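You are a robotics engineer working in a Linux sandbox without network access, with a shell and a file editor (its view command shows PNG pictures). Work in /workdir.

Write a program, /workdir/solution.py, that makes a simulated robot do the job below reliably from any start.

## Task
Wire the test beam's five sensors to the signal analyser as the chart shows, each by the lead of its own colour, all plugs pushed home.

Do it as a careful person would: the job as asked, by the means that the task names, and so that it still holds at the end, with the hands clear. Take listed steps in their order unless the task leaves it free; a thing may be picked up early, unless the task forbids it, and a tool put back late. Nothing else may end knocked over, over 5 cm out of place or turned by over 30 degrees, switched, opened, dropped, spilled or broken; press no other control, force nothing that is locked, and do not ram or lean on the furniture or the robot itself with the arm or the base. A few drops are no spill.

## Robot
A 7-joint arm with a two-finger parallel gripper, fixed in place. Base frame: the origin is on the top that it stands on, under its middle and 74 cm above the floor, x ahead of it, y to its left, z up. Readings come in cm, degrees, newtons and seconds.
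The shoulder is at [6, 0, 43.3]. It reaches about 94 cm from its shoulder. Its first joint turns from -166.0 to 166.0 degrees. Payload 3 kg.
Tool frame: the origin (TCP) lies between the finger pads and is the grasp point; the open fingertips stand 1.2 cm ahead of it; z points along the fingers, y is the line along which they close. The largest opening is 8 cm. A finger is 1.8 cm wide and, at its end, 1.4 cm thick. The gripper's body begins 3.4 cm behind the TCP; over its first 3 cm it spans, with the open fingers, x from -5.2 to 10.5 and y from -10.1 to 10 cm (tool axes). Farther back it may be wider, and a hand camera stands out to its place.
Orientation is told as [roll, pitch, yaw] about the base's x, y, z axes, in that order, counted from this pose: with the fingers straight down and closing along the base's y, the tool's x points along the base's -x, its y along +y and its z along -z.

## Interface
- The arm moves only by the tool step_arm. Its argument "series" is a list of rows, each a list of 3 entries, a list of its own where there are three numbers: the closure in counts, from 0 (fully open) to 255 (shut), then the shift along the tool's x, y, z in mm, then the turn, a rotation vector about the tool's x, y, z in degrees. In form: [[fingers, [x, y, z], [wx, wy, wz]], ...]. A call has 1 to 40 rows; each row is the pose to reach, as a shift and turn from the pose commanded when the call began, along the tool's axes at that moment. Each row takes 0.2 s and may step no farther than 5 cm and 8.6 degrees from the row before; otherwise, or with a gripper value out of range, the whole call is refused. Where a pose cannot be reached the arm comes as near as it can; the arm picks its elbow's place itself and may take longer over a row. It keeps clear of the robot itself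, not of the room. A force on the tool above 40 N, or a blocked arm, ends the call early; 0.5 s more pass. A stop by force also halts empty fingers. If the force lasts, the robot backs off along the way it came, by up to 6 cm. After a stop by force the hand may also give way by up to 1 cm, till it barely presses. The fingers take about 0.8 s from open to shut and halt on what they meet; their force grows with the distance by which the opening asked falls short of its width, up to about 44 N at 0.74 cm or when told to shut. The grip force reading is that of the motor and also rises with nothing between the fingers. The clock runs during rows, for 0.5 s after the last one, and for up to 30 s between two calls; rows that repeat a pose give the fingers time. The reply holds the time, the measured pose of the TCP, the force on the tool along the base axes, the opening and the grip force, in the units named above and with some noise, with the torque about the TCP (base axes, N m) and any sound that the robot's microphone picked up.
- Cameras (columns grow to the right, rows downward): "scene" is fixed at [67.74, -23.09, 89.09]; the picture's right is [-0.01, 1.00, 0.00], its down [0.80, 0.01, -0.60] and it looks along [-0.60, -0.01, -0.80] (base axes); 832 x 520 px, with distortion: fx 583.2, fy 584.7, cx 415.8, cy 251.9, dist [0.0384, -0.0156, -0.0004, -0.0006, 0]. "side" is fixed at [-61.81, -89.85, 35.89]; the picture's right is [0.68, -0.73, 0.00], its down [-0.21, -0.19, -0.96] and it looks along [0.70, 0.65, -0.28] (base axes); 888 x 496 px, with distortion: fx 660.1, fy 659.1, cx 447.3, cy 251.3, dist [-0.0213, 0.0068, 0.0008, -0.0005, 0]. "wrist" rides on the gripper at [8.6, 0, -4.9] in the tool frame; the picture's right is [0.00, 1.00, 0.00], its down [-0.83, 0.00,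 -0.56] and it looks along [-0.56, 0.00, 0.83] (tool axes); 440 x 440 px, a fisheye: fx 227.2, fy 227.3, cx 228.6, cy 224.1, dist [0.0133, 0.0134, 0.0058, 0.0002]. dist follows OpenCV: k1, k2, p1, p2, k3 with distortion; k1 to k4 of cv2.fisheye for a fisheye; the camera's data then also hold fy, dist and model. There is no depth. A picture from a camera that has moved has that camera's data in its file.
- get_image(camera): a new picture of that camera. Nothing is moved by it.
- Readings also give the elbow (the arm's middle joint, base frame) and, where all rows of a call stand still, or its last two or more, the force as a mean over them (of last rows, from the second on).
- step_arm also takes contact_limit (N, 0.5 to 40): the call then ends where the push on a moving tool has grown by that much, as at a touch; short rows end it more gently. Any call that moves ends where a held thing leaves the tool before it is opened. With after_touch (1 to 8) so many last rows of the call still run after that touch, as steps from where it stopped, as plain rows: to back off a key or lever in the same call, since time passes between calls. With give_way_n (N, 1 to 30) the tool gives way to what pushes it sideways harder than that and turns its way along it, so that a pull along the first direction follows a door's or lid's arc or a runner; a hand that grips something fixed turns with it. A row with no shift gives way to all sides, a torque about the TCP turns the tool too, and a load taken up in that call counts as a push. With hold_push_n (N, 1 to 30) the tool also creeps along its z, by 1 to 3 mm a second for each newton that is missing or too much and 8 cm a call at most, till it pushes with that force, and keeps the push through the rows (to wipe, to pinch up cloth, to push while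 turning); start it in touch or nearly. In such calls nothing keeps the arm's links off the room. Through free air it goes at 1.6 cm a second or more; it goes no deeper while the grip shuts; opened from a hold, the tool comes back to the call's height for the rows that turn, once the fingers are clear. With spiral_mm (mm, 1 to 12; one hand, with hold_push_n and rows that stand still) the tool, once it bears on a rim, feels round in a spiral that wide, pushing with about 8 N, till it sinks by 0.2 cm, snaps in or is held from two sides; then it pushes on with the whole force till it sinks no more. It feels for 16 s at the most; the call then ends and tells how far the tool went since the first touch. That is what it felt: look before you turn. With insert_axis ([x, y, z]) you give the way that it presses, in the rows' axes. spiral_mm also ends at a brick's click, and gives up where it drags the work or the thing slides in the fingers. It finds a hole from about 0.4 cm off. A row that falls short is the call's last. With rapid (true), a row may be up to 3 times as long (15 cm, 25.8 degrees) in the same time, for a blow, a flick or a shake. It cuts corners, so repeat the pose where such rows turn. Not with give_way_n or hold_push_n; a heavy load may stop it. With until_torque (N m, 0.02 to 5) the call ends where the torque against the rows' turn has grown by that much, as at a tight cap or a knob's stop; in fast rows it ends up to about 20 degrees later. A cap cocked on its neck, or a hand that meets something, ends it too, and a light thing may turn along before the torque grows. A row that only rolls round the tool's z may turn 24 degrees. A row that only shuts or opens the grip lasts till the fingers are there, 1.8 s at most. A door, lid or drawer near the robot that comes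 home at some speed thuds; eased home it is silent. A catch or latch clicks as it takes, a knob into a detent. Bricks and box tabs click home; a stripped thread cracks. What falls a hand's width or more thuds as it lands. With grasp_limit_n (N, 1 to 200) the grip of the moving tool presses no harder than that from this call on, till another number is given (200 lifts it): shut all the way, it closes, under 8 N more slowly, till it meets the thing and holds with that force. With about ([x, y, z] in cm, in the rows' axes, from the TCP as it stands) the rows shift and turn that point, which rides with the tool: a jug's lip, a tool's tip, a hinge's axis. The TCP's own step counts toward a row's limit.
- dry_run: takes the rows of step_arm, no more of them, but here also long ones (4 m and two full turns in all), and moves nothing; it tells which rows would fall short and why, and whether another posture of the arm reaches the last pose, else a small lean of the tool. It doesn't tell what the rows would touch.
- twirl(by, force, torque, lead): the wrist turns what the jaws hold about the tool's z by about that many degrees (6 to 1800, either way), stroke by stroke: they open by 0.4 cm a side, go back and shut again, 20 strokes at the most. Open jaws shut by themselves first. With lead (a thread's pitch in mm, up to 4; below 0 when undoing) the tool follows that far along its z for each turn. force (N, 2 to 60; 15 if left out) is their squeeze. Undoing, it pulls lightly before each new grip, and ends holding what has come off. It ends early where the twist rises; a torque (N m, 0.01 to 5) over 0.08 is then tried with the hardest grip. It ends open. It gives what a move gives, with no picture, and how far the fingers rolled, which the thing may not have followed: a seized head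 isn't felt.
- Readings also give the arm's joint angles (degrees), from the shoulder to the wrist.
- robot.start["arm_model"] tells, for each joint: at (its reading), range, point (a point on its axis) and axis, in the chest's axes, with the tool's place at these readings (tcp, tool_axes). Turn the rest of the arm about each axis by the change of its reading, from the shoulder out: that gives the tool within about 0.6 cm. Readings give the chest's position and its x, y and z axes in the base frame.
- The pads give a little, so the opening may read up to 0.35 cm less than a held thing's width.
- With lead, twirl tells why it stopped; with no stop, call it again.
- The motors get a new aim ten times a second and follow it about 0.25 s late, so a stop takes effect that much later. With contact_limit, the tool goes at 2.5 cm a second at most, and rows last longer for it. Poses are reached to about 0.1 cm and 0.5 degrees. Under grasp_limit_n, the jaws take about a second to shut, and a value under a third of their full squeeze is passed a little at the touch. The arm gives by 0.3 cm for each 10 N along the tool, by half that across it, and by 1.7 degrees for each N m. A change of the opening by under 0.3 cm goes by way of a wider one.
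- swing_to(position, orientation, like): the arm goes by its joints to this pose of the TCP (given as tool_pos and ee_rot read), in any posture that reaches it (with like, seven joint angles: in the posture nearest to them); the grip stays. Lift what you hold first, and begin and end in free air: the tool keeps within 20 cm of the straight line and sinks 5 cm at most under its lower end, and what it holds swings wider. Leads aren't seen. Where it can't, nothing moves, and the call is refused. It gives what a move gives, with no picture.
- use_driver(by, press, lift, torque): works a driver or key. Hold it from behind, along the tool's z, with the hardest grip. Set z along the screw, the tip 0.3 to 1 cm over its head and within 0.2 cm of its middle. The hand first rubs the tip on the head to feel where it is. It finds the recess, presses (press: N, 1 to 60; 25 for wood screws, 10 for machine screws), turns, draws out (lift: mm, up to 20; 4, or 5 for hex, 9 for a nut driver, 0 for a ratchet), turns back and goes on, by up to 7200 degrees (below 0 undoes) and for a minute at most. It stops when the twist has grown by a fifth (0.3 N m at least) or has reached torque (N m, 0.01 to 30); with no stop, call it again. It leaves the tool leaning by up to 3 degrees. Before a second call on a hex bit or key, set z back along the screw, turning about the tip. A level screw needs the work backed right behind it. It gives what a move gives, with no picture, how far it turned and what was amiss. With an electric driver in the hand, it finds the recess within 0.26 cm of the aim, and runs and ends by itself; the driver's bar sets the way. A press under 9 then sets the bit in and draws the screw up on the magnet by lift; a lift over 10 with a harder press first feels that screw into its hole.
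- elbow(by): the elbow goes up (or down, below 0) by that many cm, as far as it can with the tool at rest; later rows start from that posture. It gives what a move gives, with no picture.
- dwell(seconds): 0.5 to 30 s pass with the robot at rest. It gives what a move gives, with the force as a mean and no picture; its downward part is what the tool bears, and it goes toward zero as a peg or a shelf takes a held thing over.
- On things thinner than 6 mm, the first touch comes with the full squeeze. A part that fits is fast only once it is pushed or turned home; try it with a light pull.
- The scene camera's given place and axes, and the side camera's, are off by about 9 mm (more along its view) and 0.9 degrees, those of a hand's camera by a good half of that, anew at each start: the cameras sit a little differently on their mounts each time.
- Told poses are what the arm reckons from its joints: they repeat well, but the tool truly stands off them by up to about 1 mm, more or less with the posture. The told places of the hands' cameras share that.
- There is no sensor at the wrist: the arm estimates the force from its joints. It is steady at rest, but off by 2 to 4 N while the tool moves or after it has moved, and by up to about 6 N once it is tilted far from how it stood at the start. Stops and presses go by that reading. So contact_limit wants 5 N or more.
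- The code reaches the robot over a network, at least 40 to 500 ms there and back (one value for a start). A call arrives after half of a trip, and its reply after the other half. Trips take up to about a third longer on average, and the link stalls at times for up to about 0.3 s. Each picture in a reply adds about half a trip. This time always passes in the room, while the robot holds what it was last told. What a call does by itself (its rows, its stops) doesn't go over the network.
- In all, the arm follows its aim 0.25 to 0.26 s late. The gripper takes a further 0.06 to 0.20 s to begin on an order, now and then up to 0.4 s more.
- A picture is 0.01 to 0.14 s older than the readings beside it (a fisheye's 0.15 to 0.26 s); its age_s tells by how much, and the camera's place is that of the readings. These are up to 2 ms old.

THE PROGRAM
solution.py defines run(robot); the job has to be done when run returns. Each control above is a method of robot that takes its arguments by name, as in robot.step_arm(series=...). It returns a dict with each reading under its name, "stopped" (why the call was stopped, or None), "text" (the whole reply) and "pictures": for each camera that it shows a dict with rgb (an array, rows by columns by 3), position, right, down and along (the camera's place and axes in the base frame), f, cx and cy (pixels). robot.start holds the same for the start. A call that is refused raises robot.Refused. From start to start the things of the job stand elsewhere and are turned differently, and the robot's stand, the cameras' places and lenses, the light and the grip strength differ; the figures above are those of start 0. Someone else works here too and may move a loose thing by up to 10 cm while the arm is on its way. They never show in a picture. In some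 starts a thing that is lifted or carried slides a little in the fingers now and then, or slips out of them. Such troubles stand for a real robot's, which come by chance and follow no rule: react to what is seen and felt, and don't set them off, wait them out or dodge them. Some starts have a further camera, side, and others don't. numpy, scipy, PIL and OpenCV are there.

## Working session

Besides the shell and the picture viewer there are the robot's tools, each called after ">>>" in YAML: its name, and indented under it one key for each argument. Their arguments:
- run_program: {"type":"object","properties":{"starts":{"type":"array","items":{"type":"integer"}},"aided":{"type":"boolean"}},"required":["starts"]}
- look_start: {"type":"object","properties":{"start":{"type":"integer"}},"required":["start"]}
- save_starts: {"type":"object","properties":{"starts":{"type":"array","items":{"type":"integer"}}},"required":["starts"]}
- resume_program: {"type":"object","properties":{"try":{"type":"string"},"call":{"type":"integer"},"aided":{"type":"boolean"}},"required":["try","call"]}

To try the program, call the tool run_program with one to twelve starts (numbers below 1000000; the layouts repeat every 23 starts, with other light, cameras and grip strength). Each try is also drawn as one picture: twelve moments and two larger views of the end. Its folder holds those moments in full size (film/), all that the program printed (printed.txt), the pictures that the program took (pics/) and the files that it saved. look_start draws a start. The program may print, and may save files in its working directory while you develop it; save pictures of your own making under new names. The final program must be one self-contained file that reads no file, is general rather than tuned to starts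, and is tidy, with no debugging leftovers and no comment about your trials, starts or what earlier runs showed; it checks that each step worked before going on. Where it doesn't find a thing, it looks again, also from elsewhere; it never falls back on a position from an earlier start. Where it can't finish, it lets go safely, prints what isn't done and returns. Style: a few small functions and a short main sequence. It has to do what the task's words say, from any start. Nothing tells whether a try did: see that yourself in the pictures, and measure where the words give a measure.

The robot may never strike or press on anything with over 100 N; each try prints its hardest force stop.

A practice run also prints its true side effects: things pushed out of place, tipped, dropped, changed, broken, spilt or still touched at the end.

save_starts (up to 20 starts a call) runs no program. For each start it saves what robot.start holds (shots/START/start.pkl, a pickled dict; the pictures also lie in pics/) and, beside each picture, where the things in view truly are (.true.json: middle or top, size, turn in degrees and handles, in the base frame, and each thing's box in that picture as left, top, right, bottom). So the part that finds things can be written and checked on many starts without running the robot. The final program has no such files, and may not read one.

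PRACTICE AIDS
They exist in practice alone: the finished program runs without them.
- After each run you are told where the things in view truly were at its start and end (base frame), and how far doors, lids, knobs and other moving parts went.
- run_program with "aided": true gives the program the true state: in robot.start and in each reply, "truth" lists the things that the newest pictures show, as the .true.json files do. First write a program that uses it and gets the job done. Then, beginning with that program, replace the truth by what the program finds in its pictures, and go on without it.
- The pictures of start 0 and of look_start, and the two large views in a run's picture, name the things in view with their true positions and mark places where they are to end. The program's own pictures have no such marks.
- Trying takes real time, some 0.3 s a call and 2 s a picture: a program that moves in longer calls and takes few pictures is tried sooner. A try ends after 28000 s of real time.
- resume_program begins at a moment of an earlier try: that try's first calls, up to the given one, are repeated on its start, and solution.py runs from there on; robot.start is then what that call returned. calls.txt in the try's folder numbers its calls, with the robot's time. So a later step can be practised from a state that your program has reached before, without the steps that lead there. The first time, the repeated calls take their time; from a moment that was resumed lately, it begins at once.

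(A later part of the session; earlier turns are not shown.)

```bash
cd /workdir && ls && wc -l src/*.py && cat mk.sh exp.sh ed.py sm.sh && cat src/a_geo.py src/e_arm.py
```

```text
arm0.py
base.py
d1.py
d10.py
d11.py
d12.py
d13.py
d14.py
d15.py
d2.py
d3.py
d4.py
d5.py
d6.py
d7.py
d8.py
d9.py
dev.py
e1.py
ed.py
exp
exp.sh
hand.py
land.py
m1.py
m2.py
mk.sh
mont.py
pics
runs
shots
sm.sh
solution.py
src
src_old
start0
t1.py
t2.py
t3.py
v
v1.py
v2.py
v3.py
v4.py
v5.py
  131 src/a_geo.py
   86 src/b_sock.py
   78 src/c_plug.py
   85 src/d_chart.py
   80 src/e_arm.py
   49 src/f_room.py
  102 src/g_bench.py
  325 src/h_job.py
   38 src/z_dev.py
  974 total
cat src/[a-z]_*.py > solution.py && python -c "import ast;ast.parse(open('solution.py').read())" && wc -l solution.py
# usage: sh exp.sh file start:variant ...
f=$1; shift
python3 - "$@" > exp/_v.py <<'P'
import sys,pickle
print('\nVARIANT =',{tuple(pickle.load(open(f'shots/{a.split(":")[0]}/start.pkl','rb'))['tool_pos']):int(a.split(':')[1]) for a in sys.argv[1:]})
P
cat src/[a-y]_*.py exp/_v.py $f src/z_dev.py > solution.py; python -c "import ast;ast.parse(open('solution.py').read())"; cat exp/_v.py
def sub(f,a,b):
    f='/workdir/src/'+f; t=open(f).read(); assert t.count(a)==1,(f,a,t.count(a)); open(f,'w').write(t.replace(a,b))
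def between(f,a,b,new):
    f='/workdir/src/'+f; t=open(f).read(); i=t.index(a); j=t.index(b,i); open(f,'w').write(t[:i]+new+t[j:])
for d in "$@"; do echo "== $d"; grep -E "TROUBLE|NOTE|spiral|===|CRASH|pushed.*False" $d/log.txt | sed 's/ c[0-9]* p/ p/; s/  */ /g; s/TROUBLE/!/; s/the [a-z]* plug/plug/; s/step_arm stopped in//' | cut -c1-${W:-70} | awk '{printf "%s | ", $0} END{print ""}' | cut -c1-${N:-2500}; done
"""Wires the test beam's five sensors to the signal analyser as the chart shows.

Lengths are in cm and in the base frame unless a comment says otherwise; angles are in degrees.
"""
from itertools import combinations, product

import cv2
import numpy as np
from scipy.ndimage import maximum_filter
from scipy.optimize import least_squares, linear_sum_assignment
from scipy.spatial.transform import Rotation

UP = np.array([0., 0., 1.])
FINGERS_DOWN = np.diag([-1., 1., -1.])


class Trouble(Exception):
    """A step did not work."""


# ---------------------------------------------------------------- geometry

def unit(v):
    v = np.asarray(v, float)
    return v / np.linalg.norm(v, axis=-1, keepdims=True)


def turn(vector):
    """The rotation matrix of a rotation vector."""
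    return cv2.Rodrigues(np.radians(np.asarray(vector, float)))[0]


def turn_between(a, b):
    """The rotation vector, in the axes a, that leads to the axes b."""
    return Rotation.from_matrix(a.T @ b).as_rotvec(degrees=True)


def heading(azimuth, elevation=0.):
    a, e = np.radians([azimuth, elevation])
    return np.array([np.cos(a) * np.cos(e), np.sin(a) * np.cos(e), np.sin(e)])


def azimuth_of(v):
    return np.degrees(np.arctan2(v[1], v[0]))


def wrap(angle, middle=0.):
    return (angle - middle + 180) % 360 - 180 + middle


def hand_pose(place, azimuth, tilt, roll=0.):
    """The hand's camera side faces the azimuth and is raised by the tilt; it rolls about that heading."""
    return np.r_[place, azimuth, tilt, roll].astype(float)


def hand_axes(pose):
    azimuth, tilt, roll = pose[3:]
    x, z = heading(azimuth, tilt), heading(azimuth, tilt - 90)
    return turn(heading(azimuth) * roll) @ np.column_stack([x, np.cross(z, x), z])


def shifted(pose, by):
    return pose + np.r_[by, 0, 0, 0]


def grid(*ranges):
    return np.stack(np.meshgrid(*ranges, indexing='ij'), -1)


# ---------------------------------------------------------------- pictures

class View:
    """A picture of the hand camera; `mount` is the shared correction of that camera's seat."""

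    def __init__(self, picture, mount):
        self.rgb = np.asarray(picture['rgb'], np.float32)
        self.mount = mount
        self.focal = np.array([picture['f'], picture['fy']])
        self.middle = np.array([picture['cx'], picture['cy']])
        self.lens = np.r_[picture['dist'][3::-1], 1.]
        self.told_place = np.array(picture['position'], float)
        self.told_axes = np.column_stack([picture['right'], picture['down'], picture['along']])

    @property
    def place(self):
        return self.told_place + self.told_axes @ self.mount[:3]

    def pixels(self, points):
        local = (points - self.place) @ self.told_axes @ turn(self.mount[3:])
        radius = np.hypot(local[..., 0], local[..., 1]) + 1e-9
        angle = np.arctan2(radius, local[..., 2])
        scale = angle * np.polyval(self.lens, angle ** 2) / radius
        return local[..., :2] * scale[..., None] * self.focal + self.middle

    def sample(self, points, image=None):
        """The picture's values (or those of an image derived from it) at a grid of points."""
        where = self.pixels(points).astype(np.float32)
        return cv2.remap(self.rgb if image is None else image, where, None, cv2.INTER_LINEAR)


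def level_grid(middle, half, step):
    """Points of a level rectangle round `middle`."""
    x, y = (np.arange(-h, h + step / 2, step) for h in np.broadcast_to(half, 2))
    return grid(x, y, [0.])[:, :, 0] + middle


def blur(image, sigma):
    return cv2.GaussianBlur(image, (0, 0), sigma)


def correlate(image, kernel):
    return cv2.filter2D(image, -1, kernel.astype(np.float32), borderType=cv2.BORDER_REPLICATE)


def peaks(score, spacing, least):
    found = np.argwhere((score == maximum_filter(score, spacing)) & (score > least))
    return [tuple(index) for index in found]


def climb(score, start, span, rounds):
    """A narrowing grid search for the best pose; `score` rates an array of poses."""
    best, offsets = np.asarray(start, float), grid(*[np.linspace(-1, 1, 5)] * len(start)).reshape(-1, len(start))
    for level in range(rounds):
        poses = best + offsets * span * .5 ** level
        scores = score(poses)
        best = poses[scores.argmax()]
    return best, scores.max()


def ramp(value, zero, one):
    return np.clip((value - zero) / (one - zero), 0, 1)


# ---------------------------------------------------------------- the arm

def unwound(pose, last_joint=-70):
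    """The pose with its azimuth counted through the range of the last joint."""
    return np.r_[pose[:3], wrap(pose[3], azimuth_of(pose) + 180 - last_joint), pose[4:]]


def winding(pose):
    """The hand's azimuth, counted from the way the arm points."""
    return unwound(pose)[3] - azimuth_of(pose)


class Arm:
    def __init__(self, robot):
        self.robot, self.reply, self.closure = robot, robot.start, 0
        self.mount = np.zeros(6)

    @property
    def place(self):
        return np.array(self.reply['tool_pos'], float)

    @property
    def axes(self):
        return Rotation.from_euler('xyz', self.reply['ee_rot'], degrees=True).as_matrix() @ FINGERS_DOWN

    @property
    def pose(self):
        x, y, z = self.axes.T
        tilt = np.degrees(np.arctan2(x[2], -z[2]))
        return hand_pose(self.place, azimuth_of(y) + 90, tilt, -np.degrees(np.arcsin(y[2])))

    @property
    def width(self):
        return self.reply['width']

    def way(self, poses, step, ease):
        """Poses a step apart at most on straight ways through the given ones, smoothed over `ease` of them."""
        stages = [unwound(self.pose, self.reply['joint angles'][6])] * ease
        for pose in map(unwound, poses):
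            change = pose - stages[-1]
            count = int(np.ceil(max(np.linalg.norm(change[:3]) / step, np.linalg.norm(change[3:]) / 7.5, .1)))
            stages.extend(np.linspace(stages[-1], pose, count + 1)[1:])
        stages += stages[-1:] * (ease + 1)
        return [np.mean(stages[last - ease:last], 0) for last in range(ease + 1, len(stages) + 1)]

    def glide(self, *poses, step=3.5, ease=1, **limits):
        """Goes through the poses, `step` a row; tells whether it got to the last."""
        stages = self.way(poses, step, ease)
        for part in np.array_split(stages, (len(stages) + 39) // 40):
            rows = [[self.closure, (10 * (stage[:3] - self.place) @ self.axes).tolist(),
                     turn_between(self.axes, hand_axes(stage)).tolist()] for stage in part]
            self.reply = self.robot.step_arm(series=rows, **limits)
            if self.reply['stopped'] or np.linalg.norm(self.place - part[-1][:3]) > 1.4:
                return False
        return np.linalg.norm(self.place - poses[-1][:3]) < .6

    def move(self, *poses, **pace):
        if not self.glide(*poses, **pace):
            log('short', poses[-1], self.pose, self.reply['joint angles'], self.reply['text'][-400:])
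            raise Trouble(self.reply['stopped'] or 'a pose is out of reach')

    def stand(self, rows, **limits):
        self.reply = self.robot.step_arm(series=[[self.closure, [0, 0, 0], [0, 0, 0]]] * rows, **limits)

    def aim_fingers(self, width):
        """The fingers go to this opening during the next move."""
        self.closure = int(np.clip(round(255 * (1 - width / 8)), 0, 255))

    def set_fingers(self, width):
        self.aim_fingers(width)
        self.stand(3)

    def raise_elbow(self):
        self.reply = self.robot.elbow(by=30)

    def look(self):
        self.reply = self.robot.dwell(seconds=.5)
        return View(self.robot.get_image(camera='wrist')['pictures']['wrist'], self.mount)
```

```bash
cd /workdir && cat src/h_job.py
```

```text
# ---------------------------------------------------------------- picking a plug up

TILT = 45
OPENING = 2.1
GRIP_POINT = -.65
SAFE_HEIGHT = 18
# Ways to grip a lying plug, as (yaw, tilt, roll). A slanted grasp is fit for plugging in; the others only move it.
SLANTED = [(yaw, TILT, 0) for yaw in (0, 10, -10, 20, -20)]
UPRIGHT = [(flip + yaw, tilt, roll) for roll, yaw, tilt, flip in
           product((0, 10, -10), (0, 20, -20, 40, -40, 60, -60), (0, 20, -20), (0, 180))]


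def opening(yaw):
    return OPENING + 2.6 * abs(np.sin(np.radians(yaw)))


def grasp_pose(plug, yaw=0, tilt=TILT, roll=0):
    """The hand round the body of a plug (x, y, azimuth) that lies on the table, fingertips on the table."""
    pose = hand_pose(np.r_[plug[:2], 0] + GRIP_POINT * heading(plug[2]), plug[2] + yaw, tilt, roll)
    fingertips = np.array(list(product((-1, 1), (-1, 1), [1]))) * [.9, opening(yaw) / 2 + 1.2, 1.2]
    height = .04 - (fingertips @ hand_axes(pose).T)[:, 2].min()
    sideways = (height - PLUG_RADIUS) * np.tan(np.radians(roll)) * heading(pose[3] - 90)
    return shifted(pose, height * UP + sideways - .21 * tilt / TILT * heading(pose[3]))


def over(grasp):
    return shifted(grasp, 5.5 * UP - 3.5 * grasp[4] / TILT * heading(grasp[3]))


def at_height(pose, height):
    return np.r_[pose[:2], height, pose[3:]]


def grasp_room(grasp, boxes):
    if not 100 < winding(grasp) < 335:
        return -1
    return min(hand_clearance(pose, boxes) for pose in (grasp, shifted(grasp, 2 * UP), over(grasp)))


def finger_room(bench, view, plug, style):
    """The sideways shift of a grasp that keeps the fingertips off other things, and how much is still under them."""
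    grasp = grasp_pose(plug, *style)
    ahead, side = heading(grasp[3]), heading(grasp[3] - 90)
    along, across = grid(np.arange(-.8, 1.25, .1), np.arange(-4.5, 4.51, .05)).transpose(2, 0, 1)
    points = np.r_[grasp[:2], .5] + along[..., None] * ahead + across[..., None] * side
    foreign = np.abs((points[..., :2] - plug[:2]) @ heading(plug[2] + 90)[:2]) > PLUG_RADIUS + .25
    clutter = (bench.clutter(view, points) * foreign).mean(0)
    shifts = np.arange(-.3, .31, .05)
    under = np.array([clutter[abs(abs(across[0] - shift) - opening(style[0]) / 2 - .75) < .8].mean()
                      for shift in shifts])
    best = np.argmin(under + .1 * abs(shifts))
    return shifts[best] * side, under[best]


def grasp_options(bench, colour, styles):
    """(plug, style) for the loose plugs of this colour that the hand can get at, the best first."""
    boxes = bench.boxes()
    for view in bench.table_views():
        options = []
        for plug, score in bench.loose_plugs(view, colour):
            style = next((style for style in styles if grasp_room(grasp_pose(plug, *style), boxes) > .8), None)
            if style:
                cost = 10 * finger_room(bench, view, plug, style)[1] + 30 * max(.76 - score, 0)
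                options.append((cost + (abs(style[0]) / 10 if style in SLANTED else 5), plug, style))
        log('options', options)
        if options:
            return [option[1:] for option in sorted(options, key=lambda option: option[0])]
    return []


def flatten(bench, plug, style):
    """Presses the cable down just behind a plug, since a stiff lead can prop its plug up on the pin."""
    arm, press = bench.arm, shifted(grasp_pose(plug, *style), .45 * UP - 3.5 * heading(plug[2]))
    if hand_clearance(press, bench.boxes()) > .8:
        arm.aim_fingers(0)
        arm.move(at_height(press, SAFE_HEIGHT), shifted(press, 7 * UP + 2 * heading(plug[2])), ease=3)
        arm.glide(shifted(press, 1.2 * UP), step=.5, contact_limit=9)
        arm.glide(press, step=.15, contact_limit=7)
        log('flattened', arm.place - press[:3])
        arm.move(shifted(arm.pose, 4 * UP))


def pick_up(bench, colour, plug, style):
    """Takes a close look at the plug, grips it and lifts it off the table; gives how far it lies from the TCP."""
    arm, watch = bench.arm, over(grasp_pose(plug, *style))
    arm.aim_fingers(opening(style[0]))
    arm.move(at_height(watch, max(min(arm.place[2], SAFE_HEIGHT), watch[2])), watch, ease=3)
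    view = arm.look()
    plug, score = PlugFinder(view, colour, bench.table_tint).near(plug, 1.6)
    shift, under = finger_room(bench, view, plug, style)
    grasp = shifted(grasp_pose(plug, *style), shift)
    log('close', plug, score, shift, under)
    if score < .72 or abs(wrap(grasp[3] - watch[3])) > 35 or grasp_room(grasp, bench.boxes()) < .4:
        raise Trouble(f'the {colour} plug is not where it was')
    arm.move(shifted(grasp, 1.8 * UP), ease=3)
    arm.glide(shifted(grasp, -.2 * UP), step=.12, contact_limit=7)
    height = arm.place[2] - grasp[2]
    if height > .9:
        arm.set_fingers(arm.width + 3)
        raise Trouble(f'the fingers did not get round the {colour} plug')
    arm.glide(shifted(arm.pose, .05 * UP))
    arm.set_fingers(0)
    log('gripped', height, arm.width)
    bench.held = style, max(height, 0)
    arm.move(over(grasp))
    if style not in SLANTED or height > .45 or not 1.15 < arm.width < 1.4:
        raise Trouble(f'the {colour} plug is not held well')
    return PLUG_RADIUS - grasp[2] - height - .05


def free_spot(bench, colour):
    """A clear place (x, y, azimuth) for a plug whose lead runs from there to its channel."""
    socket, boxes = bench.analyser.socket(bench.channels[colour]), bench.boxes()

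    def cost(spot):
        points = level_grid(np.r_[spot[:2], .4], 6, .25)
        weights = np.exp(-((points[..., :2] - spot[:2]) ** 2).sum(2) / 18)
        crowded = np.average(bench.clutter(bench.table, points, colour), weights=weights)
        return (100 * crowded + .5 * max(2 - spot[0], 0) + max(-57 - spot[1], 0) + abs(spot[2] - 220) / 15
                + 10 * (grasp_room(grasp_pose(spot), boxes) < 3))

    return min((np.r_[(socket + reach * heading(azimuth))[:2], azimuth]
                for reach, azimuth in product((26, 28, 30, 32), range(195, 246, 5))), key=cost)


def lay_down(bench, colour):
    """Puts the plug that the hand holds on a clear place."""
    arm, (style, height), spot = bench.arm, bench.held, free_spot(bench, colour)
    grasp = shifted(grasp_pose(spot, *style), height * UP)
    arm.move(at_height(shifted(grasp, -6 * heading(spot[2])), SAFE_HEIGHT), shifted(grasp, 3 * UP), ease=3)
    arm.glide(grasp, step=.2, contact_limit=7)
    arm.set_fingers(arm.width + 1.2)
    arm.move(over(grasp))


# ---------------------------------------------------------------- carrying it

HANGING_HEIGHT = 52
# How a hanging lead is laid down: how far its upper end is past the place for the lower one, its height, the tilt
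LANDING = [(-7, 48, -15), (-4, 43, -15), (5, 40, -20), (12, 35, -30)]


def outward_at(place, tilt=TILT - 90):
    """The hand at a place, turned as far outwards as the last joint allows."""
    return hand_pose(place, min(azimuth_of(place) + 372, 345), tilt)


def lay_out(bench, colour, above):
    """Lifts the lead clear, turns the hand round, and lays the far end on a clear place on the way to a socket."""
    arm, spot = bench.arm, free_spot(bench, colour)
    log('spot', spot)
    start = unwound(arm.pose)
    middle = np.clip(start[:2] - 14 * heading(start[3])[:2], [-4, -60], [10, -33])
    arm.move(hand_pose([*middle, HANGING_HEIGHT], min(start[3], 280), min(start[4], 20)), step=2.5, ease=6)
    ways = [outward_at(np.r_[spot[:2], height] - past * heading(spot[2]), tilt) for past, height, tilt in LANDING]
    ways = [shifted(pose, 3.5 * heading(pose[3])) for pose in ways]
    arm.move(at_height(ways[0], HANGING_HEIGHT - 2), step=2, ease=6)
    snap(bench, 'hang')
    arm.move(*ways[1:], step=1.5, ease=4)
    arm.move(at_height(above, 26), above, step=2, ease=4)


def swing_over(bench, colour, above):
    """Takes the second plug high over the first, so that the slack comes down on the side away from the robot."""
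    arm, boxes = bench.arm, bench.boxes()
    first, = (row.socket(index) for row, index in bench.ends(colour) if index in row.filled)
    midway = (first[1] + above[1]) / 2 - SOUTH
    outside = (hand_pose([x, midway, LOW], 310, TILT - 90) for x in range(40, 0, -1))
    low = next(pose for pose in outside if hand_clearance(pose, boxes) > 2.5)
    log('low', low)
    arm.move(np.r_[.7 * arm.place[:2] + .3 * first[:2], 28, arm.pose[3], 20, 0], outward_at(first + [-6, -9, 38]), ease=3)
    arm.move(hand_pose([40, midway, 38], 310, TILT - 90), low, step=2, ease=4)
    snap(bench, 'low')
    arm.move(above, step=2, ease=4)


def come_back(arm):
    """Brings the hand up and, from the rows of sockets, back over the open table."""
    pose = arm.pose
    if pose[0] > 15 and pose[4] < -30:
        arm.move(at_height(pose, max(pose[2], 26)), outward_at([21, min(pose[1], -24), 27]), outward_at([14, -41, 26]), ease=3)
    elif pose[2] < SAFE_HEIGHT - 2:
        arm.move(at_height(pose, SAFE_HEIGHT))


# ---------------------------------------------------------------- plugging it in

PIN_AHEAD = 2.3 - GRIP_POINT + .21
PIN_DEPTH = .95


def plugging_pose(socket, azimuth, drop):
    """The hand with the tip of the pin on a socket; the plug's axis is `drop` from the TCP."""
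    return hand_pose(socket + PIN_AHEAD * UP - drop * heading(azimuth), azimuth, TILT - 90)


def plugging_azimuth(bench, row, index):
    """The way the hand faces at a socket: square to the row, unless the chart or other plugs are in the way."""
    boxes = bench.boxes()

    def merit(azimuth):
        pose = shifted(plugging_pose(row.socket(index), azimuth, -.85), -PIN_DEPTH * UP)
        return (min(hand_clearance(pose, boxes), 1.5) - abs(azimuth - square) / 100
                - max(wrap(azimuth - azimuth_of(pose)) - 50, 0) / 10)

    square = row.pose[3] + 90
    azimuth = max(square + np.arange(-35, 36, 5), key=merit)
    log('azimuth', azimuth - square, merit(azimuth))
    return azimuth


def push_home(arm, touch):
    """Pushes the pin down from the pose `touch`; feels round for the hole where it lands on the rim."""
    arm.move(shifted(touch, 1.6 * UP), ease=3)
    arm.move(shifted(touch, 1.2 * UP))
    arm.glide(shifted(touch, -(PIN_DEPTH + 1) * UP), step=.15, contact_limit=17)
    log('pushed', arm.place - touch[:3], arm.reply['force'], 'snap' in arm.reply['text'])
    if 'snap' not in arm.reply['text']:
        arm.glide(shifted(arm.pose, .2 * UP))
        arm.stand(2, hold_push_n=16, spiral_mm=5, insert_axis=(-UP @ arm.axes).tolist())
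        log('spiral', arm.place - touch[:3], arm.reply['text'])
    return 'snap' in arm.reply['text']


def beside(seat):
    """The hand drawn back from a plug that stands in its socket."""
    return shifted(seat, 4.5 * UP + 2.8 * heading(seat[3]))


def plug_in(bench, colour, row, index, drop, bring):
    """Brings the held plug over the socket by the way `bring`, pushes it home and lets go."""
    arm, azimuth = bench.arm, plugging_azimuth(bench, row, index)
    bring(bench, colour, shifted(plugging_pose(row.socket(index), azimuth, drop), 8.5 * UP - 1.5 * heading(azimuth)))
    socket = row.spot(arm.look(), index, .6)
    log('socket', row.socket(index), None if socket is None else socket - row.socket(index), arm.width)
    snap(bench, 'above')
    if arm.width < 1:
        raise Trouble(f'the {colour} plug slipped')
    socket = row.socket(index) if socket is None else socket
    for ahead in (0, .6, -.6):
        if push_home(arm, plugging_pose(socket + ahead * heading(azimuth), azimuth, drop)):
            row.filled[index] = colour, arm.pose, drop
            arm.set_fingers(OPENING + .5)
            return arm.move(beside(arm.pose))
        arm.move(shifted(arm.pose, 2 * UP))
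    raise Trouble(f'the {colour} plug did not go into its socket')


def pull_out(bench, row, index):
    """Takes a seated plug as it was held when it went in; gives how far it lies from the TCP."""
    arm, (_, seat, drop) = bench.arm, row.filled[index]
    arm.aim_fingers(OPENING + .5)
    arm.move(outward_at([14, -41, 26]), outward_at([21, min(seat[1], -24), 27]), at_height(beside(seat), 26), beside(seat), ease=3)
    arm.move(shifted(seat, .1 * UP), step=.4, contact_limit=10)
    arm.set_fingers(0)
    bench.held = SLANTED[0], 0
    del row.filled[index]
    arm.move(shifted(arm.pose, 2.5 * UP), step=.25)
    arm.move(at_height(arm.pose, 22))
    return drop


# ---------------------------------------------------------------- the job

PATIENCE = 7


def plug_next_end(bench, colour, failures):
    """Plugs a loose end of the lead in; where none is in reach, begins anew with the end that is seated."""
    options = grasp_options(bench, colour, UPRIGHT if failures % 4 == 2 else SLANTED + UPRIGHT)
    seated = [(row, index) for row, index in bench.ends(colour) if index in row.filled]
    if seated and (not options or failures % 4 == 3):
        drop = pull_out(bench, *seated.pop())
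    elif options:
        plug, style = options[failures % len(options)]
        if seated or failures:
            flatten(bench, plug, style)
        drop = pick_up(bench, colour, plug, style)
    else:
        raise Trouble(f'no {colour} plug is in reach')
    plug_in(bench, colour, *bench.open_ends(colour)[0], drop, swing_over if seated else lay_out)


def free_hand(bench, colour):
    """Lays down whatever the hand still holds, and brings it back over the table."""
    arm = bench.arm
    try:
        come_back(arm)
        if arm.closure == 255 and arm.width > .2:
            lay_down(bench, colour)
            come_back(arm)
    except (Trouble, arm.robot.Refused) as trouble:
        log('TROUBLE in free_hand', trouble)
        arm.set_fingers(OPENING + .5)
        arm.glide(shifted(arm.pose, 10 * UP))


def connect(bench, colour):
    failures = 0
    while bench.open_ends(colour) and failures < PATIENCE:
        try:
            log('===', colour, failures)
            plug_next_end(bench, colour, failures)
        except (Trouble, bench.arm.robot.Refused) as trouble:
            log('TROUBLE', trouble)
            failures += 1
        free_hand(bench, colour)
        snap(bench, 'after')


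def run(robot):
    bench = Bench(Arm(robot))
    bench.survey()
    for colour in ORDER:
        connect(bench, colour)
    for pose in ([14, -41, 28], 180, 20), ([24, -24, 30], 175, 30), ([28, 0, 30], 180, 35), ([24, -24, 30], 175, 30):
        bench.view_from(hand_pose(*pose))
    bench.arm.move(hand_pose([10, -45, 30], 180, 0))
    snap(bench, 'end')


ORDER = ['yellow', 'blue', 'red', 'white', 'green']
LOW, SOUTH = 22, 3
```

```bash
cd /workdir && cat src/f_room.py src/g_bench.py src/z_dev.py
```

```text
# ---------------------------------------------------------------- room for the hand

def hand_points():
    """Points on the hand's skin, in the tool frame: body, cable box, camera and flange."""
    body = [(x, y, z) for y in np.linspace(-10.2, 10.2, 13) for half, z in ((2, -3.4), (2.3, -6), (2.6, -9))
            for x in (-half, 0, half)]
    box = list(product((-5.2, -4), (-1.5, 0, 1.5), (-4.2, -6, -7.8)))
    camera = [(x, y, z) for y in (-1.2, 1.2) for x, z in ((9.4, -4.6), (10.6, -6.3), (7.4, -5.9), (8.6, -7.7), (5, -8))]
    flange = [4.5 * heading(angle) + z * UP for angle in range(0, 360, 30) for z in range(-26, -9, 4)]
    fingers = [(x, side * y, z) for x in (-1, 1) for side in (-1, 1) for y, z in ((3.9, -2.5), (3.2, -.6))]
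    return np.array(body + box + camera + flange + fingers, float)


HAND = hand_points()


def box(middle, half, yaw=0., lean=0.):
    return np.array(middle, float), np.array(half, float), turn([0, 0, yaw]) @ turn([0, -lean, 0])


def distance(points, boxes):
    """How far each point is from the nearest box; below 0 inside one."""
    gaps = np.array([np.abs((points - middle) @ axes) - half for middle, half, axes in boxes])
    return (np.linalg.norm(np.maximum(gaps, 0), axis=2) + np.minimum(gaps.max(2), 0)).min(0)


OWN_STAND = [box([-1.75, 3.4, 8.5], [16.75, 17.1, 1.5]), box([0, 0, 3.5], [9.5, 9.5, 3.5]), box([2, 0, 25], [11, 9, 15])]


def chart_box(pose):
    behind = heading(pose[2], CHART_LEAN - 90)
    middle = chart_points(pose, np.zeros(1), np.array([CHART_LENGTH / 2])).ravel() + 8 * behind
    return box(middle, [CHART_LENGTH / 2, CHART_HALF_WIDTH, 8], pose[2], CHART_LEAN)


def row_boxes(row, half_length, half_width, offset=0.):
    """The thing that carries a row of sockets, and the plugs in them."""
    x, y, _, yaw = row.pose
    middle = np.array([x, y, row.top / 2]) + offset * heading(yaw)
    plugs = [box(row.socket(index) + 2 * UP, [.7, .7, 2], yaw) for index in row.filled]
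    return [box(middle, [half_length, half_width, row.top / 2], yaw)] + plugs


def hand_clearance(pose, boxes):
    """The hand's least distance from the boxes; less than that where its body would touch the table."""
    points = pose[:3] + HAND @ hand_axes(pose).T
    return min(distance(points, boxes).min(), 10 * (points[:, 2].min() - .3))


# ---------------------------------------------------------------- what is on the bench

CHART_VIEWS = [hand_pose([28, -26, 30], 195, -15), hand_pose([28, -16, 31], 185, -15), hand_pose([28, -34, 32], 180, -10)]
ROW_VIEWS = [hand_pose([26, -12, 20], 175, 35), hand_pose([26, -24, 22], 175, 30), hand_pose([28, 0, 22], 180, 35)]
TABLE_VIEWS = [hand_pose([14, -41, 22], 180, 20), hand_pose([10, -30, 24], 150, 25), hand_pose([22, -56, 22], 180, 15)]


class Bench:
    """The chart, the two rows of sockets and the table, as the hand camera shows them."""

    def __init__(self, arm):
        self.arm = arm
        self.analyser, self.beam = Row(6, 4., 5.2, 1.3), Row(5, 4.8, 5.6, .7)
        self.rows = [self.analyser, self.beam]
        self.chart = self.channels = self.sensors = self.table = self.table_tint = self.held = None
        self.sightings = []

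    def view_from(self, pose):
        self.arm.move(pose, ease=2)
        return self.arm.look()

    def boxes(self):
        return (OWN_STAND + [chart_box(self.chart)]
                + row_boxes(self.analyser, 12.5, 6) + row_boxes(self.beam, 15, 3, -2.7))

    def note_sockets(self, view, within=1.9):
        for row in self.rows:
            for index in row.free():
                place = row.spot(view, index, within)
                if place is not None and np.linalg.norm(place - view.place) < 32:
                    self.sightings.append((view, row, index, view.pixels(place)))
        return calibrate(self.arm.mount, self.rows, self.sightings)

    def find_rows(self):
        for pose in ROW_VIEWS:
            view = self.view_from(pose)
            for row in self.rows:
                if row.pose is None:
                    row.find(view, .12)
            if all(row.pose is not None for row in self.rows):
                return self.note_sockets(view)
        raise Trouble('the sockets were not found')

    def read_sensors(self, view):
        tops = [view.sample(level_grid(self.beam.socket(index), .65, 1.3)) for index in range(self.beam.count)]
        tints = np.array([np.median(tint(top), (0, 1)) for top in tops])
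        known = np.array(list(TINTS.values())) - TINTS['white']
        _, colours = linear_sum_assignment(np.linalg.norm(tints[:, None] - known, axis=2))
        self.sensors = {list(TINTS)[colour]: index for index, colour in enumerate(colours)}

    def read_chart(self):
        for pose in CHART_VIEWS:
            view = self.view_from(pose)
            self.chart, fit = find_chart(view)
            self.channels = read_chart(view, self.chart) if fit > .5 else None
            if self.channels:
                return self.note_sockets(view)
        raise Trouble('the chart could not be read')

    def survey(self):
        """Finds the sockets, reads the chart and calibrates the camera on the sockets from several sides."""
        self.arm.move(hand_pose([14, -41, 28], 180, 20))
        self.find_rows()
        analyser, beam = (row.pose[:3] * [1, 1, 0] for row in self.rows)
        view = self.view_from(hand_pose(beam + [4.5, 2, 15], 195, 40))
        self.note_sockets(view)
        self.read_sensors(view)
        self.note_sockets(self.view_from(hand_pose(analyser + [1, -2, 17], 140, 35)))
        self.read_chart()
        self.note_sockets(self.view_from(hand_pose(analyser + [-11, -7, 17], 90, 15)))
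        misfit = self.note_sockets(self.view_from(hand_pose(analyser + [-7, -10, 20], 290, -30)))
        log('survey', self.arm.mount, self.analyser.pose, self.beam.pose, self.chart, self.channels, self.sensors, misfit)
        if misfit > 1:
            raise Trouble('the views of the sockets do not agree')

    def ends(self, colour):
        return [(self.analyser, self.channels[colour]), (self.beam, self.sensors[colour])]

    def open_ends(self, colour):
        return [(row, index) for row, index in self.ends(colour) if index not in row.filled]

    def table_views(self):
        """Views of the table from one place after another, as long as more are asked for."""
        self.arm.move(TABLE_VIEWS[0], ease=2)
        self.arm.raise_elbow()
        self.table = self.arm.look()
        self.table_tint = np.median(tint(self.table.sample(level_grid([3, -45, 0], (12, 22), .5))), (0, 1))
        yield self.table
        yield from map(self.view_from, TABLE_VIEWS[1:])

    def loose_plugs(self, view, colour):
        found = PlugFinder(view, colour, self.table_tint).everywhere([6, -44], (20, 36))
        log('plugs', colour, [np.r_[pose, score] for pose, score in found])
        return [(pose, score) for pose, score in found if score > .66 and view.pixels(np.r_[pose[:2], 0])[1] < 300
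                and distance(np.array([[*pose[:2], 1]]), self.boxes())[0] > 1]

    def clutter(self, view, points, but=None):
        """How much of anything but the bare table, and the lead `but`, the view shows at a grid of points."""
        tints = tint(view.sample(points, blur(view.rgb, .7))) - self.table_tint
        return np.max([likeness(tints, colour) for colour in TINTS if colour != but], axis=0)


import pickle, time, traceback
np.set_printoptions(suppress=True, linewidth=250, precision=2, legacy='1.25')
_f = open('log.txt', 'w'); _T = time.time(); _S = {'t': 0, 'pics': [], 'n': 0, 'tag': ''}
def log(*a):
    a = [round(float(x), 2) if isinstance(x, (float, np.floating)) else x for x in a]
    print(f"[{_S['t']:.0f} c{_S['n']} p{len(_S['pics'])}]", *a, file=_f, flush=True)
    if a[0] == '===': _S['tag'] = f'{a[1]} {a[2]}'
class _Robot:
    def __init__(s, r): s.r = r; s.start = r.start; s.Refused = r.Refused; s.last = r.start; s.calls = open('moves.txt', 'w')
    def __getattr__(s, name):
        def call(**kw):
            _S['n'] += 1
            r = getattr(s.r, name)(**kw)
            _S['t'] = r.get('t', _S['t'])
            if name == 'get_image':
                p = dict(r['pictures'][kw['camera']]); p.update(cam=kw['camera'], truth=r.get('truth'), tag=f"{len(_S['pics'])} {_S['tag']}", width=s.last['width'], tool=(s.last['tool_pos'], s.last['ee_rot']), t=_S['t'])
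                _S['pics'].append(p)
            else:
                s.last = r
                extra = [l for l in r['text'].split('\n') if 'heard' in l]
                print(_S['n'], name, {k: v for k, v in kw.items() if k not in ('series', 'like', 'orientation', 'position')} or '', r['t'], r['tool_pos'], r['ee_rot'], r['force'], r['width'], [round(q) for q in r['joint angles']], r['stopped'] or '', extra or '', file=s.calls, flush=True)
                if r['stopped'] and 'contact_limit' not in kw or extra and 'snap' not in extra[0]: log('NOTE', name, r['stopped'], extra)
            return r
        return call
def snap(bench, tag):
    keep = _S['tag']; _S['tag'] = keep + ' ' + tag
    r = bench.arm.robot.get_image(camera='scene') if tag in SNAPS else None
    _S['tag'] = keep
    if r and r.get('truth'): log(tag, bench.arm.pose, [(t['centre'], t.get('tilt'), t.get('top_z')) for t in r['truth'] if t['name'].startswith(keep.split()[0])])
SNAPS = ('after', 'end', 'above', 'low')
_run = run
def run(robot):
    try: _run(_Robot(robot))
    except Exception: log('CRASH', traceback.format_exc())
    finally:
        pickle.dump(_S['pics'], open('log.pkl', 'wb')); log('real', time.time() - _T)
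```

```bash
cd /workdir && cat src/b_sock.py src/c_plug.py && cat v5.py v4.py hand.py && ls runs | tail -30 && cat exp/e2.py
```

```text
# ---------------------------------------------------------------- sockets

def round_marks(view, middle, half, radius):
    """Centres and roundness of the rings and discs on a level surface round `middle`."""
    step = radius / 10
    points = level_grid(middle, np.add(half, radius), step)
    gx, gy = np.gradient(blur(view.sample(points), .7), axis=(0, 1))
    xx, xy, yy = ((a * b).sum(2) for a, b in ((gx, gx), (gx, gy), (gy, gy)))
    damping = 1 / np.sqrt(xx + yy + 9)
    xx, xy, yy = xx * damping, xy * damping, yy * damping
    u, v = np.mgrid[-10:11, -10:11]
    disc, twice = (np.hypot(u, v) <= 10) * 1., 2 * np.arctan2(v, u)
    radial = correlate(xx - yy, disc * np.cos(twice)) + correlate(2 * xy, disc * np.sin(twice))
    lopsided = np.hypot(correlate(xx - yy, disc), correlate(2 * xy, disc))
    score = (radial - .5 * lopsided) / correlate(xx + yy + .5, disc)
    marks = []
    for i, j in peaks(score[10:-10, 10:-10], 15, .65):
        window = np.s_[i:i + 21, j:j + 21]
        tensor = np.stack([xx[window], xy[window], xy[window], yy[window]], -1).reshape(-1, 2, 2)
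        shift = meeting_point(tensor, np.column_stack([u.ravel(), v.ravel()]))
        marks.append((points[i + 10, j + 10] + step * np.r_[shift, 0], score[i + 10, j + 10]))
    return marks


def meeting_point(tensor, pixels):
    """Where the gradients of a round mark point; those of stray edges are given no weight."""
    strength = np.trace(tensor, axis1=1, axis2=2) + 1e-9
    across = strength[:, None, None] * np.eye(2) - tensor
    centre = np.zeros(2)
    for _ in range(5):
        arm = pixels - centre
        miss = np.einsum('ni,nij,nj->n', arm, across, arm) / strength
        weighted = across * (np.exp(-miss / 6) * (np.linalg.norm(arm, axis=1) < 9.5))[:, None, None]
        centre = np.linalg.solve(weighted.sum(0) + 1e-6 * np.eye(2), np.einsum('nij,nj->i', weighted, pixels))
    return centre


class Row:
    """A row of sockets; they count from the left as seen from the robot."""

    def __init__(self, count, pitch, top, mark_radius):
        self.count, self.pitch, self.top, self.mark_radius = count, pitch, top, mark_radius
        self.pose = None
        self.filled = {}

    def socket(self, index):
        return self.pose[:3] + heading(self.pose[3]) * self.pitch * (index - (self.count - 1) / 2)

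    def free(self):
        return [index for index in range(self.count) if index not in self.filled]

    def find(self, view, tolerance):
        """Looks for the pattern of the empty sockets anywhere before the camera."""
        marks = round_marks(view, np.r_[view.place[:2], self.top], 34, self.mark_radius)
        slots = np.array(self.free())
        share = (slots - slots[0]) / max(np.ptp(slots), 1)
        places = np.array([place for place, _ in marks])
        best = .75
        for first, last in combinations(sorted(places, key=lambda p: -p[1]), 2):
            if abs(np.linalg.norm(last - first) / max(np.ptp(slots), .1) / self.pitch - 1) < tolerance:
                gaps = np.linalg.norm((first + np.outer(share, last - first))[:, None] - places, axis=2)
                score = np.mean([marks[gap.argmin()][1] * (gap.min() < .3) for gap in gaps])
                if score > best:
                    middle = first + (last - first) * ((self.count - 1) / 2 - slots[0]) / np.ptp(slots)
                    best, self.pose = score, np.r_[middle, azimuth_of(last - first)]
        return best > .75

    def spot(self, view, index, within):
        """Where the view shows this empty socket, or None."""
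        marks = round_marks(view, self.socket(index), within, self.mark_radius)
        return max(marks, key=lambda mark: mark[1])[0] if marks else None


def calibrate(mount, rows, sightings):
    """Fits the camera's seat and the rows' poses to (view, row, index, pixel) sightings."""
    def misses(values):
        mount[:] = values[:6]
        for row, pose in zip(rows, values[6:].reshape(-1, 4)):
            row.pose = pose
        errors = [view.pixels(row.socket(index)) - pixel for view, row, index, pixel in sightings]
        return np.concatenate(errors + [mount / 3, [3 * (row.pose[2] - row.top) for row in rows]])

    fit = least_squares(misses, np.concatenate([mount] + [row.pose for row in rows]), loss='soft_l1', f_scale=.5)
    return np.median(np.abs(misses(fit.x)))


# ---------------------------------------------------------------- colours and plugs

# log(red / green) and log(blue / green), less those of the table top
TINTS = {'red': (1.2, 0.), 'yellow': (.3, -.6), 'green': (-.5, -.4), 'blue': (-.25, .65), 'white': (.17, .11)}
PLUG_RADIUS = .7
# A plug along its axis, from its middle towards the pin: (from, to, radius)
CABLE, RELIEF, BODY, BARREL, PIN = (-4., -2.3, .2), (-2.3, -1.5, .35), (-1.5, 0., .7), (0., 1.3, .6), (1.3, 2.3, .2)


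def tint(rgb):
    logs = np.log(np.asarray(rgb, np.float32) + 6)
    return logs[..., [0, 2]] - logs[..., [1]]


def likeness(tints, colour):
    """How much of this colour, from 0 to 1, is in pixels with these tints."""
    size, full = np.linalg.norm(tints, axis=-1) + 1e-6, np.linalg.norm(TINTS[colour])
    along = tints @ unit(TINTS[colour])
    if colour == 'white':
        return (ramp(along, .02, .15) * ramp(size, .55, .35)).astype(np.float32)
    return (ramp(along, .1 * full, .85 * full) * ramp(along / size, .8, .92)).astype(np.float32)


def cover(s, t, parts):
    """The blurred outline of these parts of a plug, s along its axis and t across."""
    inside = np.max([np.minimum(np.minimum(s - a, b - s), r - abs(t)) for a, b, r in parts], axis=0)
    length = np.minimum(s - parts[0][0], parts[-1][1] - s)
    width = np.max([np.where((s >= a) & (s <= b), r - abs(t), -1) for a, b, r in parts], axis=0)
    return ramp(np.maximum(inside, np.minimum(length, width)), -.15, .15)


def agreement(samples, pattern):
    """The correlation of each row of samples with the pattern; faint ones count less."""
    samples, pattern = samples - samples.mean(-1, keepdims=True), unit(pattern - pattern.mean())
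    return samples @ pattern / np.sqrt((samples ** 2 + .01).sum(-1))


class PlugFinder:
    """Matches a plug's outline, lying level at the height z, with one colour of one view."""

    def __init__(self, view, colour, table_tint, z=PLUG_RADIUS):
        tints = tint(blur(view.rgb, .5)) - table_tint
        self.view, self.colour, self.z = view, colour, z
        own, grey = likeness(tints, colour), likeness(tints, 'white')
        if colour == 'white':
            own = own * ramp(maximum_filter(np.linalg.norm(tints, axis=2), 3), .6, .4)
        self.maps = np.dstack([own, grey])

    def score(self, poses, step=.1):
        """How much there is a plug at each of the poses (x, y, azimuth)."""
        s, t = grid(np.arange(-3.2, 2.7, step), np.arange(-1.2, 1.21, step)).reshape(-1, 2).T
        a = np.radians(poses[:, 2:])
        x, y = poses[:, :1] + s * np.cos(a) - t * np.sin(a), poses[:, 1:2] + s * np.sin(a) + t * np.cos(a)
        own, grey = np.moveaxis(self.view.sample(np.dstack([x, y, 0 * x + self.z]), self.maps), 2, 0)
        if self.colour == 'white':
            return agreement(own, cover(s, t, [CABLE, RELIEF, BODY, BARREL, PIN]))
        return (.75 * agreement(own, cover(s, t, [CABLE, RELIEF, BODY]))
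                + .25 * agreement(grey, cover(s, t, [BARREL, PIN])))

    def near(self, place, reach):
        """The best pose near a place, and its score."""
        steps = np.arange(-reach, reach + .1, .4)
        poses = grid(place[0] + steps, place[1] + steps, np.arange(0, 360, 15)).reshape(-1, 3)
        return climb(self.score, poses[self.score(poses, .3).argmax()], [.4, .4, 12], 4)

    def everywhere(self, middle, half):
        """The poses of the plugs in a rectangle with their scores, the likeliest first."""
        points = level_grid(np.r_[middle, self.z], half, .2)
        own = self.view.sample(points, self.maps)[..., 0]
        blobs = blur(own, 2) - blur(own, 7)
        spots = sorted(peaks(blobs, 9, .25), key=lambda index: -blobs[index])[:14]
        found = []
        for pose, score in sorted((self.near(points[index], 1.2) for index in spots), key=lambda fit: -fit[1]):
            if score > .55 and all(np.linalg.norm(pose[:2] - other[:2]) > 1.2 for other, _ in found):
                found.append((pose, score))
        return found
# scene pictures chosen by tag substrings:  v5.py zmax run:first:last ...
import pickle,sys,cv2,numpy as np,itertools
from mont import mont
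def crop(p,lo=(-10,-55,0),hi=(38,18,float(sys.argv[1]))):
    P=np.array(list(itertools.product(*zip(lo,hi))),float); A=np.column_stack([p['right'],p['down'],p['along']]); l=(P-p['position'])@A
    uv=l[:,:2]/l[:,2:]*p['f']+[p['cx'],p['cy']]; a=np.maximum(uv.min(0),0).astype(int); b=uv.max(0).astype(int)
    i=p['rgb'][a[1]:b[1],a[0]:b[0],::-1]; k=min(500/i.shape[1],400/i.shape[0]); i=cv2.resize(i,None,fx=k,fy=k,interpolation=cv2.INTER_AREA)
    cv2.putText(i,p['tag'],(5,20),0,.6,(0,255,255),2); return i
I=[]
for a in sys.argv[2:]:
    r,ks=a.split(':'); L=pickle.load(open('runs/'+r+'/log.pkl','rb'))
    for k in ks.split(','):
        if '-' in k: lo,hi=map(int,k.split('-')); I+=[crop(p) for p in L[lo:hi+1] if p['cam']=='scene']
        else:
            p=L[int(k)]
            if p['cam']=='scene': I.append(crop(p))
            else: i=cv2.resize(p['rgb'][...,::-1],(400,400)); cv2.putText(i,p['tag'],(5,20),0,.6,(0,255,255),2); I.append(i)
mont(I,3,'v/b.png')
# last wrist views of several runs
import pickle,sys,cv2,numpy as np
from mont import mont
I=[]
for r in sys.argv[1:]:
    L=pickle.load(open(r+'/log.pkl','rb')); W=[p for p in L if p['cam']=='wrist']
    for p in W[-3:-1]:
        i=cv2.resize(p['rgb'][:330,:,::-1],None,fx=1.7,fy=1.7,interpolation=cv2.INTER_CUBIC); cv2.putText(i,r[5:],(5,20),0,.6,(0,255,255),2); I.append(i)
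mont(I,2,'v/a.png',1)
import re,sys,numpy as np
for d in sys.argv[1:]:
    L=open(d+'/log.txt').read().split('\n'); st={}
    for l in L:
        if '===' in l: c=l.split()[4]; s=st.setdefault(c,{'n':0,'tr':0})
        if 'TROUBLE' in l or 'pop' in l: s['tr']+=1
        if '] plugs' in l: P=[np.array(x.split(','),float) for x in re.findall(r'array\(\[(.*?)\]',l)]
        if '] close' in l:
            p=np.array(re.search(r'\[([^\]]*)\]',l.split('close')[1]).group(1).split(),float)
            if s['n']==0:
                o=[q for q in P if 1.5<np.linalg.norm(q[:2]-p[:2])<6 and q[3]>.66]
                a=np.radians(p[2]); s['twin']='?' if not o else 'L' if (o[0][:2]-p[:2])@[-np.sin(a),np.cos(a)]>0 else 'R'
            s['az']=p[2]
        if 'heard: snap'==l or re.search('pushed.*True',l): s['n']+=1
        if '] after' in l and s['n']==2 and 'done' not in s:
            m=re.search(r'\(\[([^\]]*)\], None, ([\d.]+)',l); s['done']=1; print(d[5:],c,s['twin'],'az2',s['az'],'troubles',s['tr'],m and m.groups())
008_start1
008_start17
008_start18
008_start3
008_start7
008_start8
009_start0
009_start12
009_start2
009_start5
010_start0
010_start12
010_start19
010_start2
011_start0
011_start12
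011_start19
011_start2
012_start0
012_start12
012_start19
012_start2
013_start0
013_start12
013_start19
013_start2
014_start0
014_start12
014_start2
014_start22
_r0 = run
def run(robot):
    global LOW, SOUTH
    LOW, SOUTH = [(22, 3), (17, 3), (20, 8)][VARIANT[tuple(robot.start['tool_pos'])]]
    _r0(robot)
```

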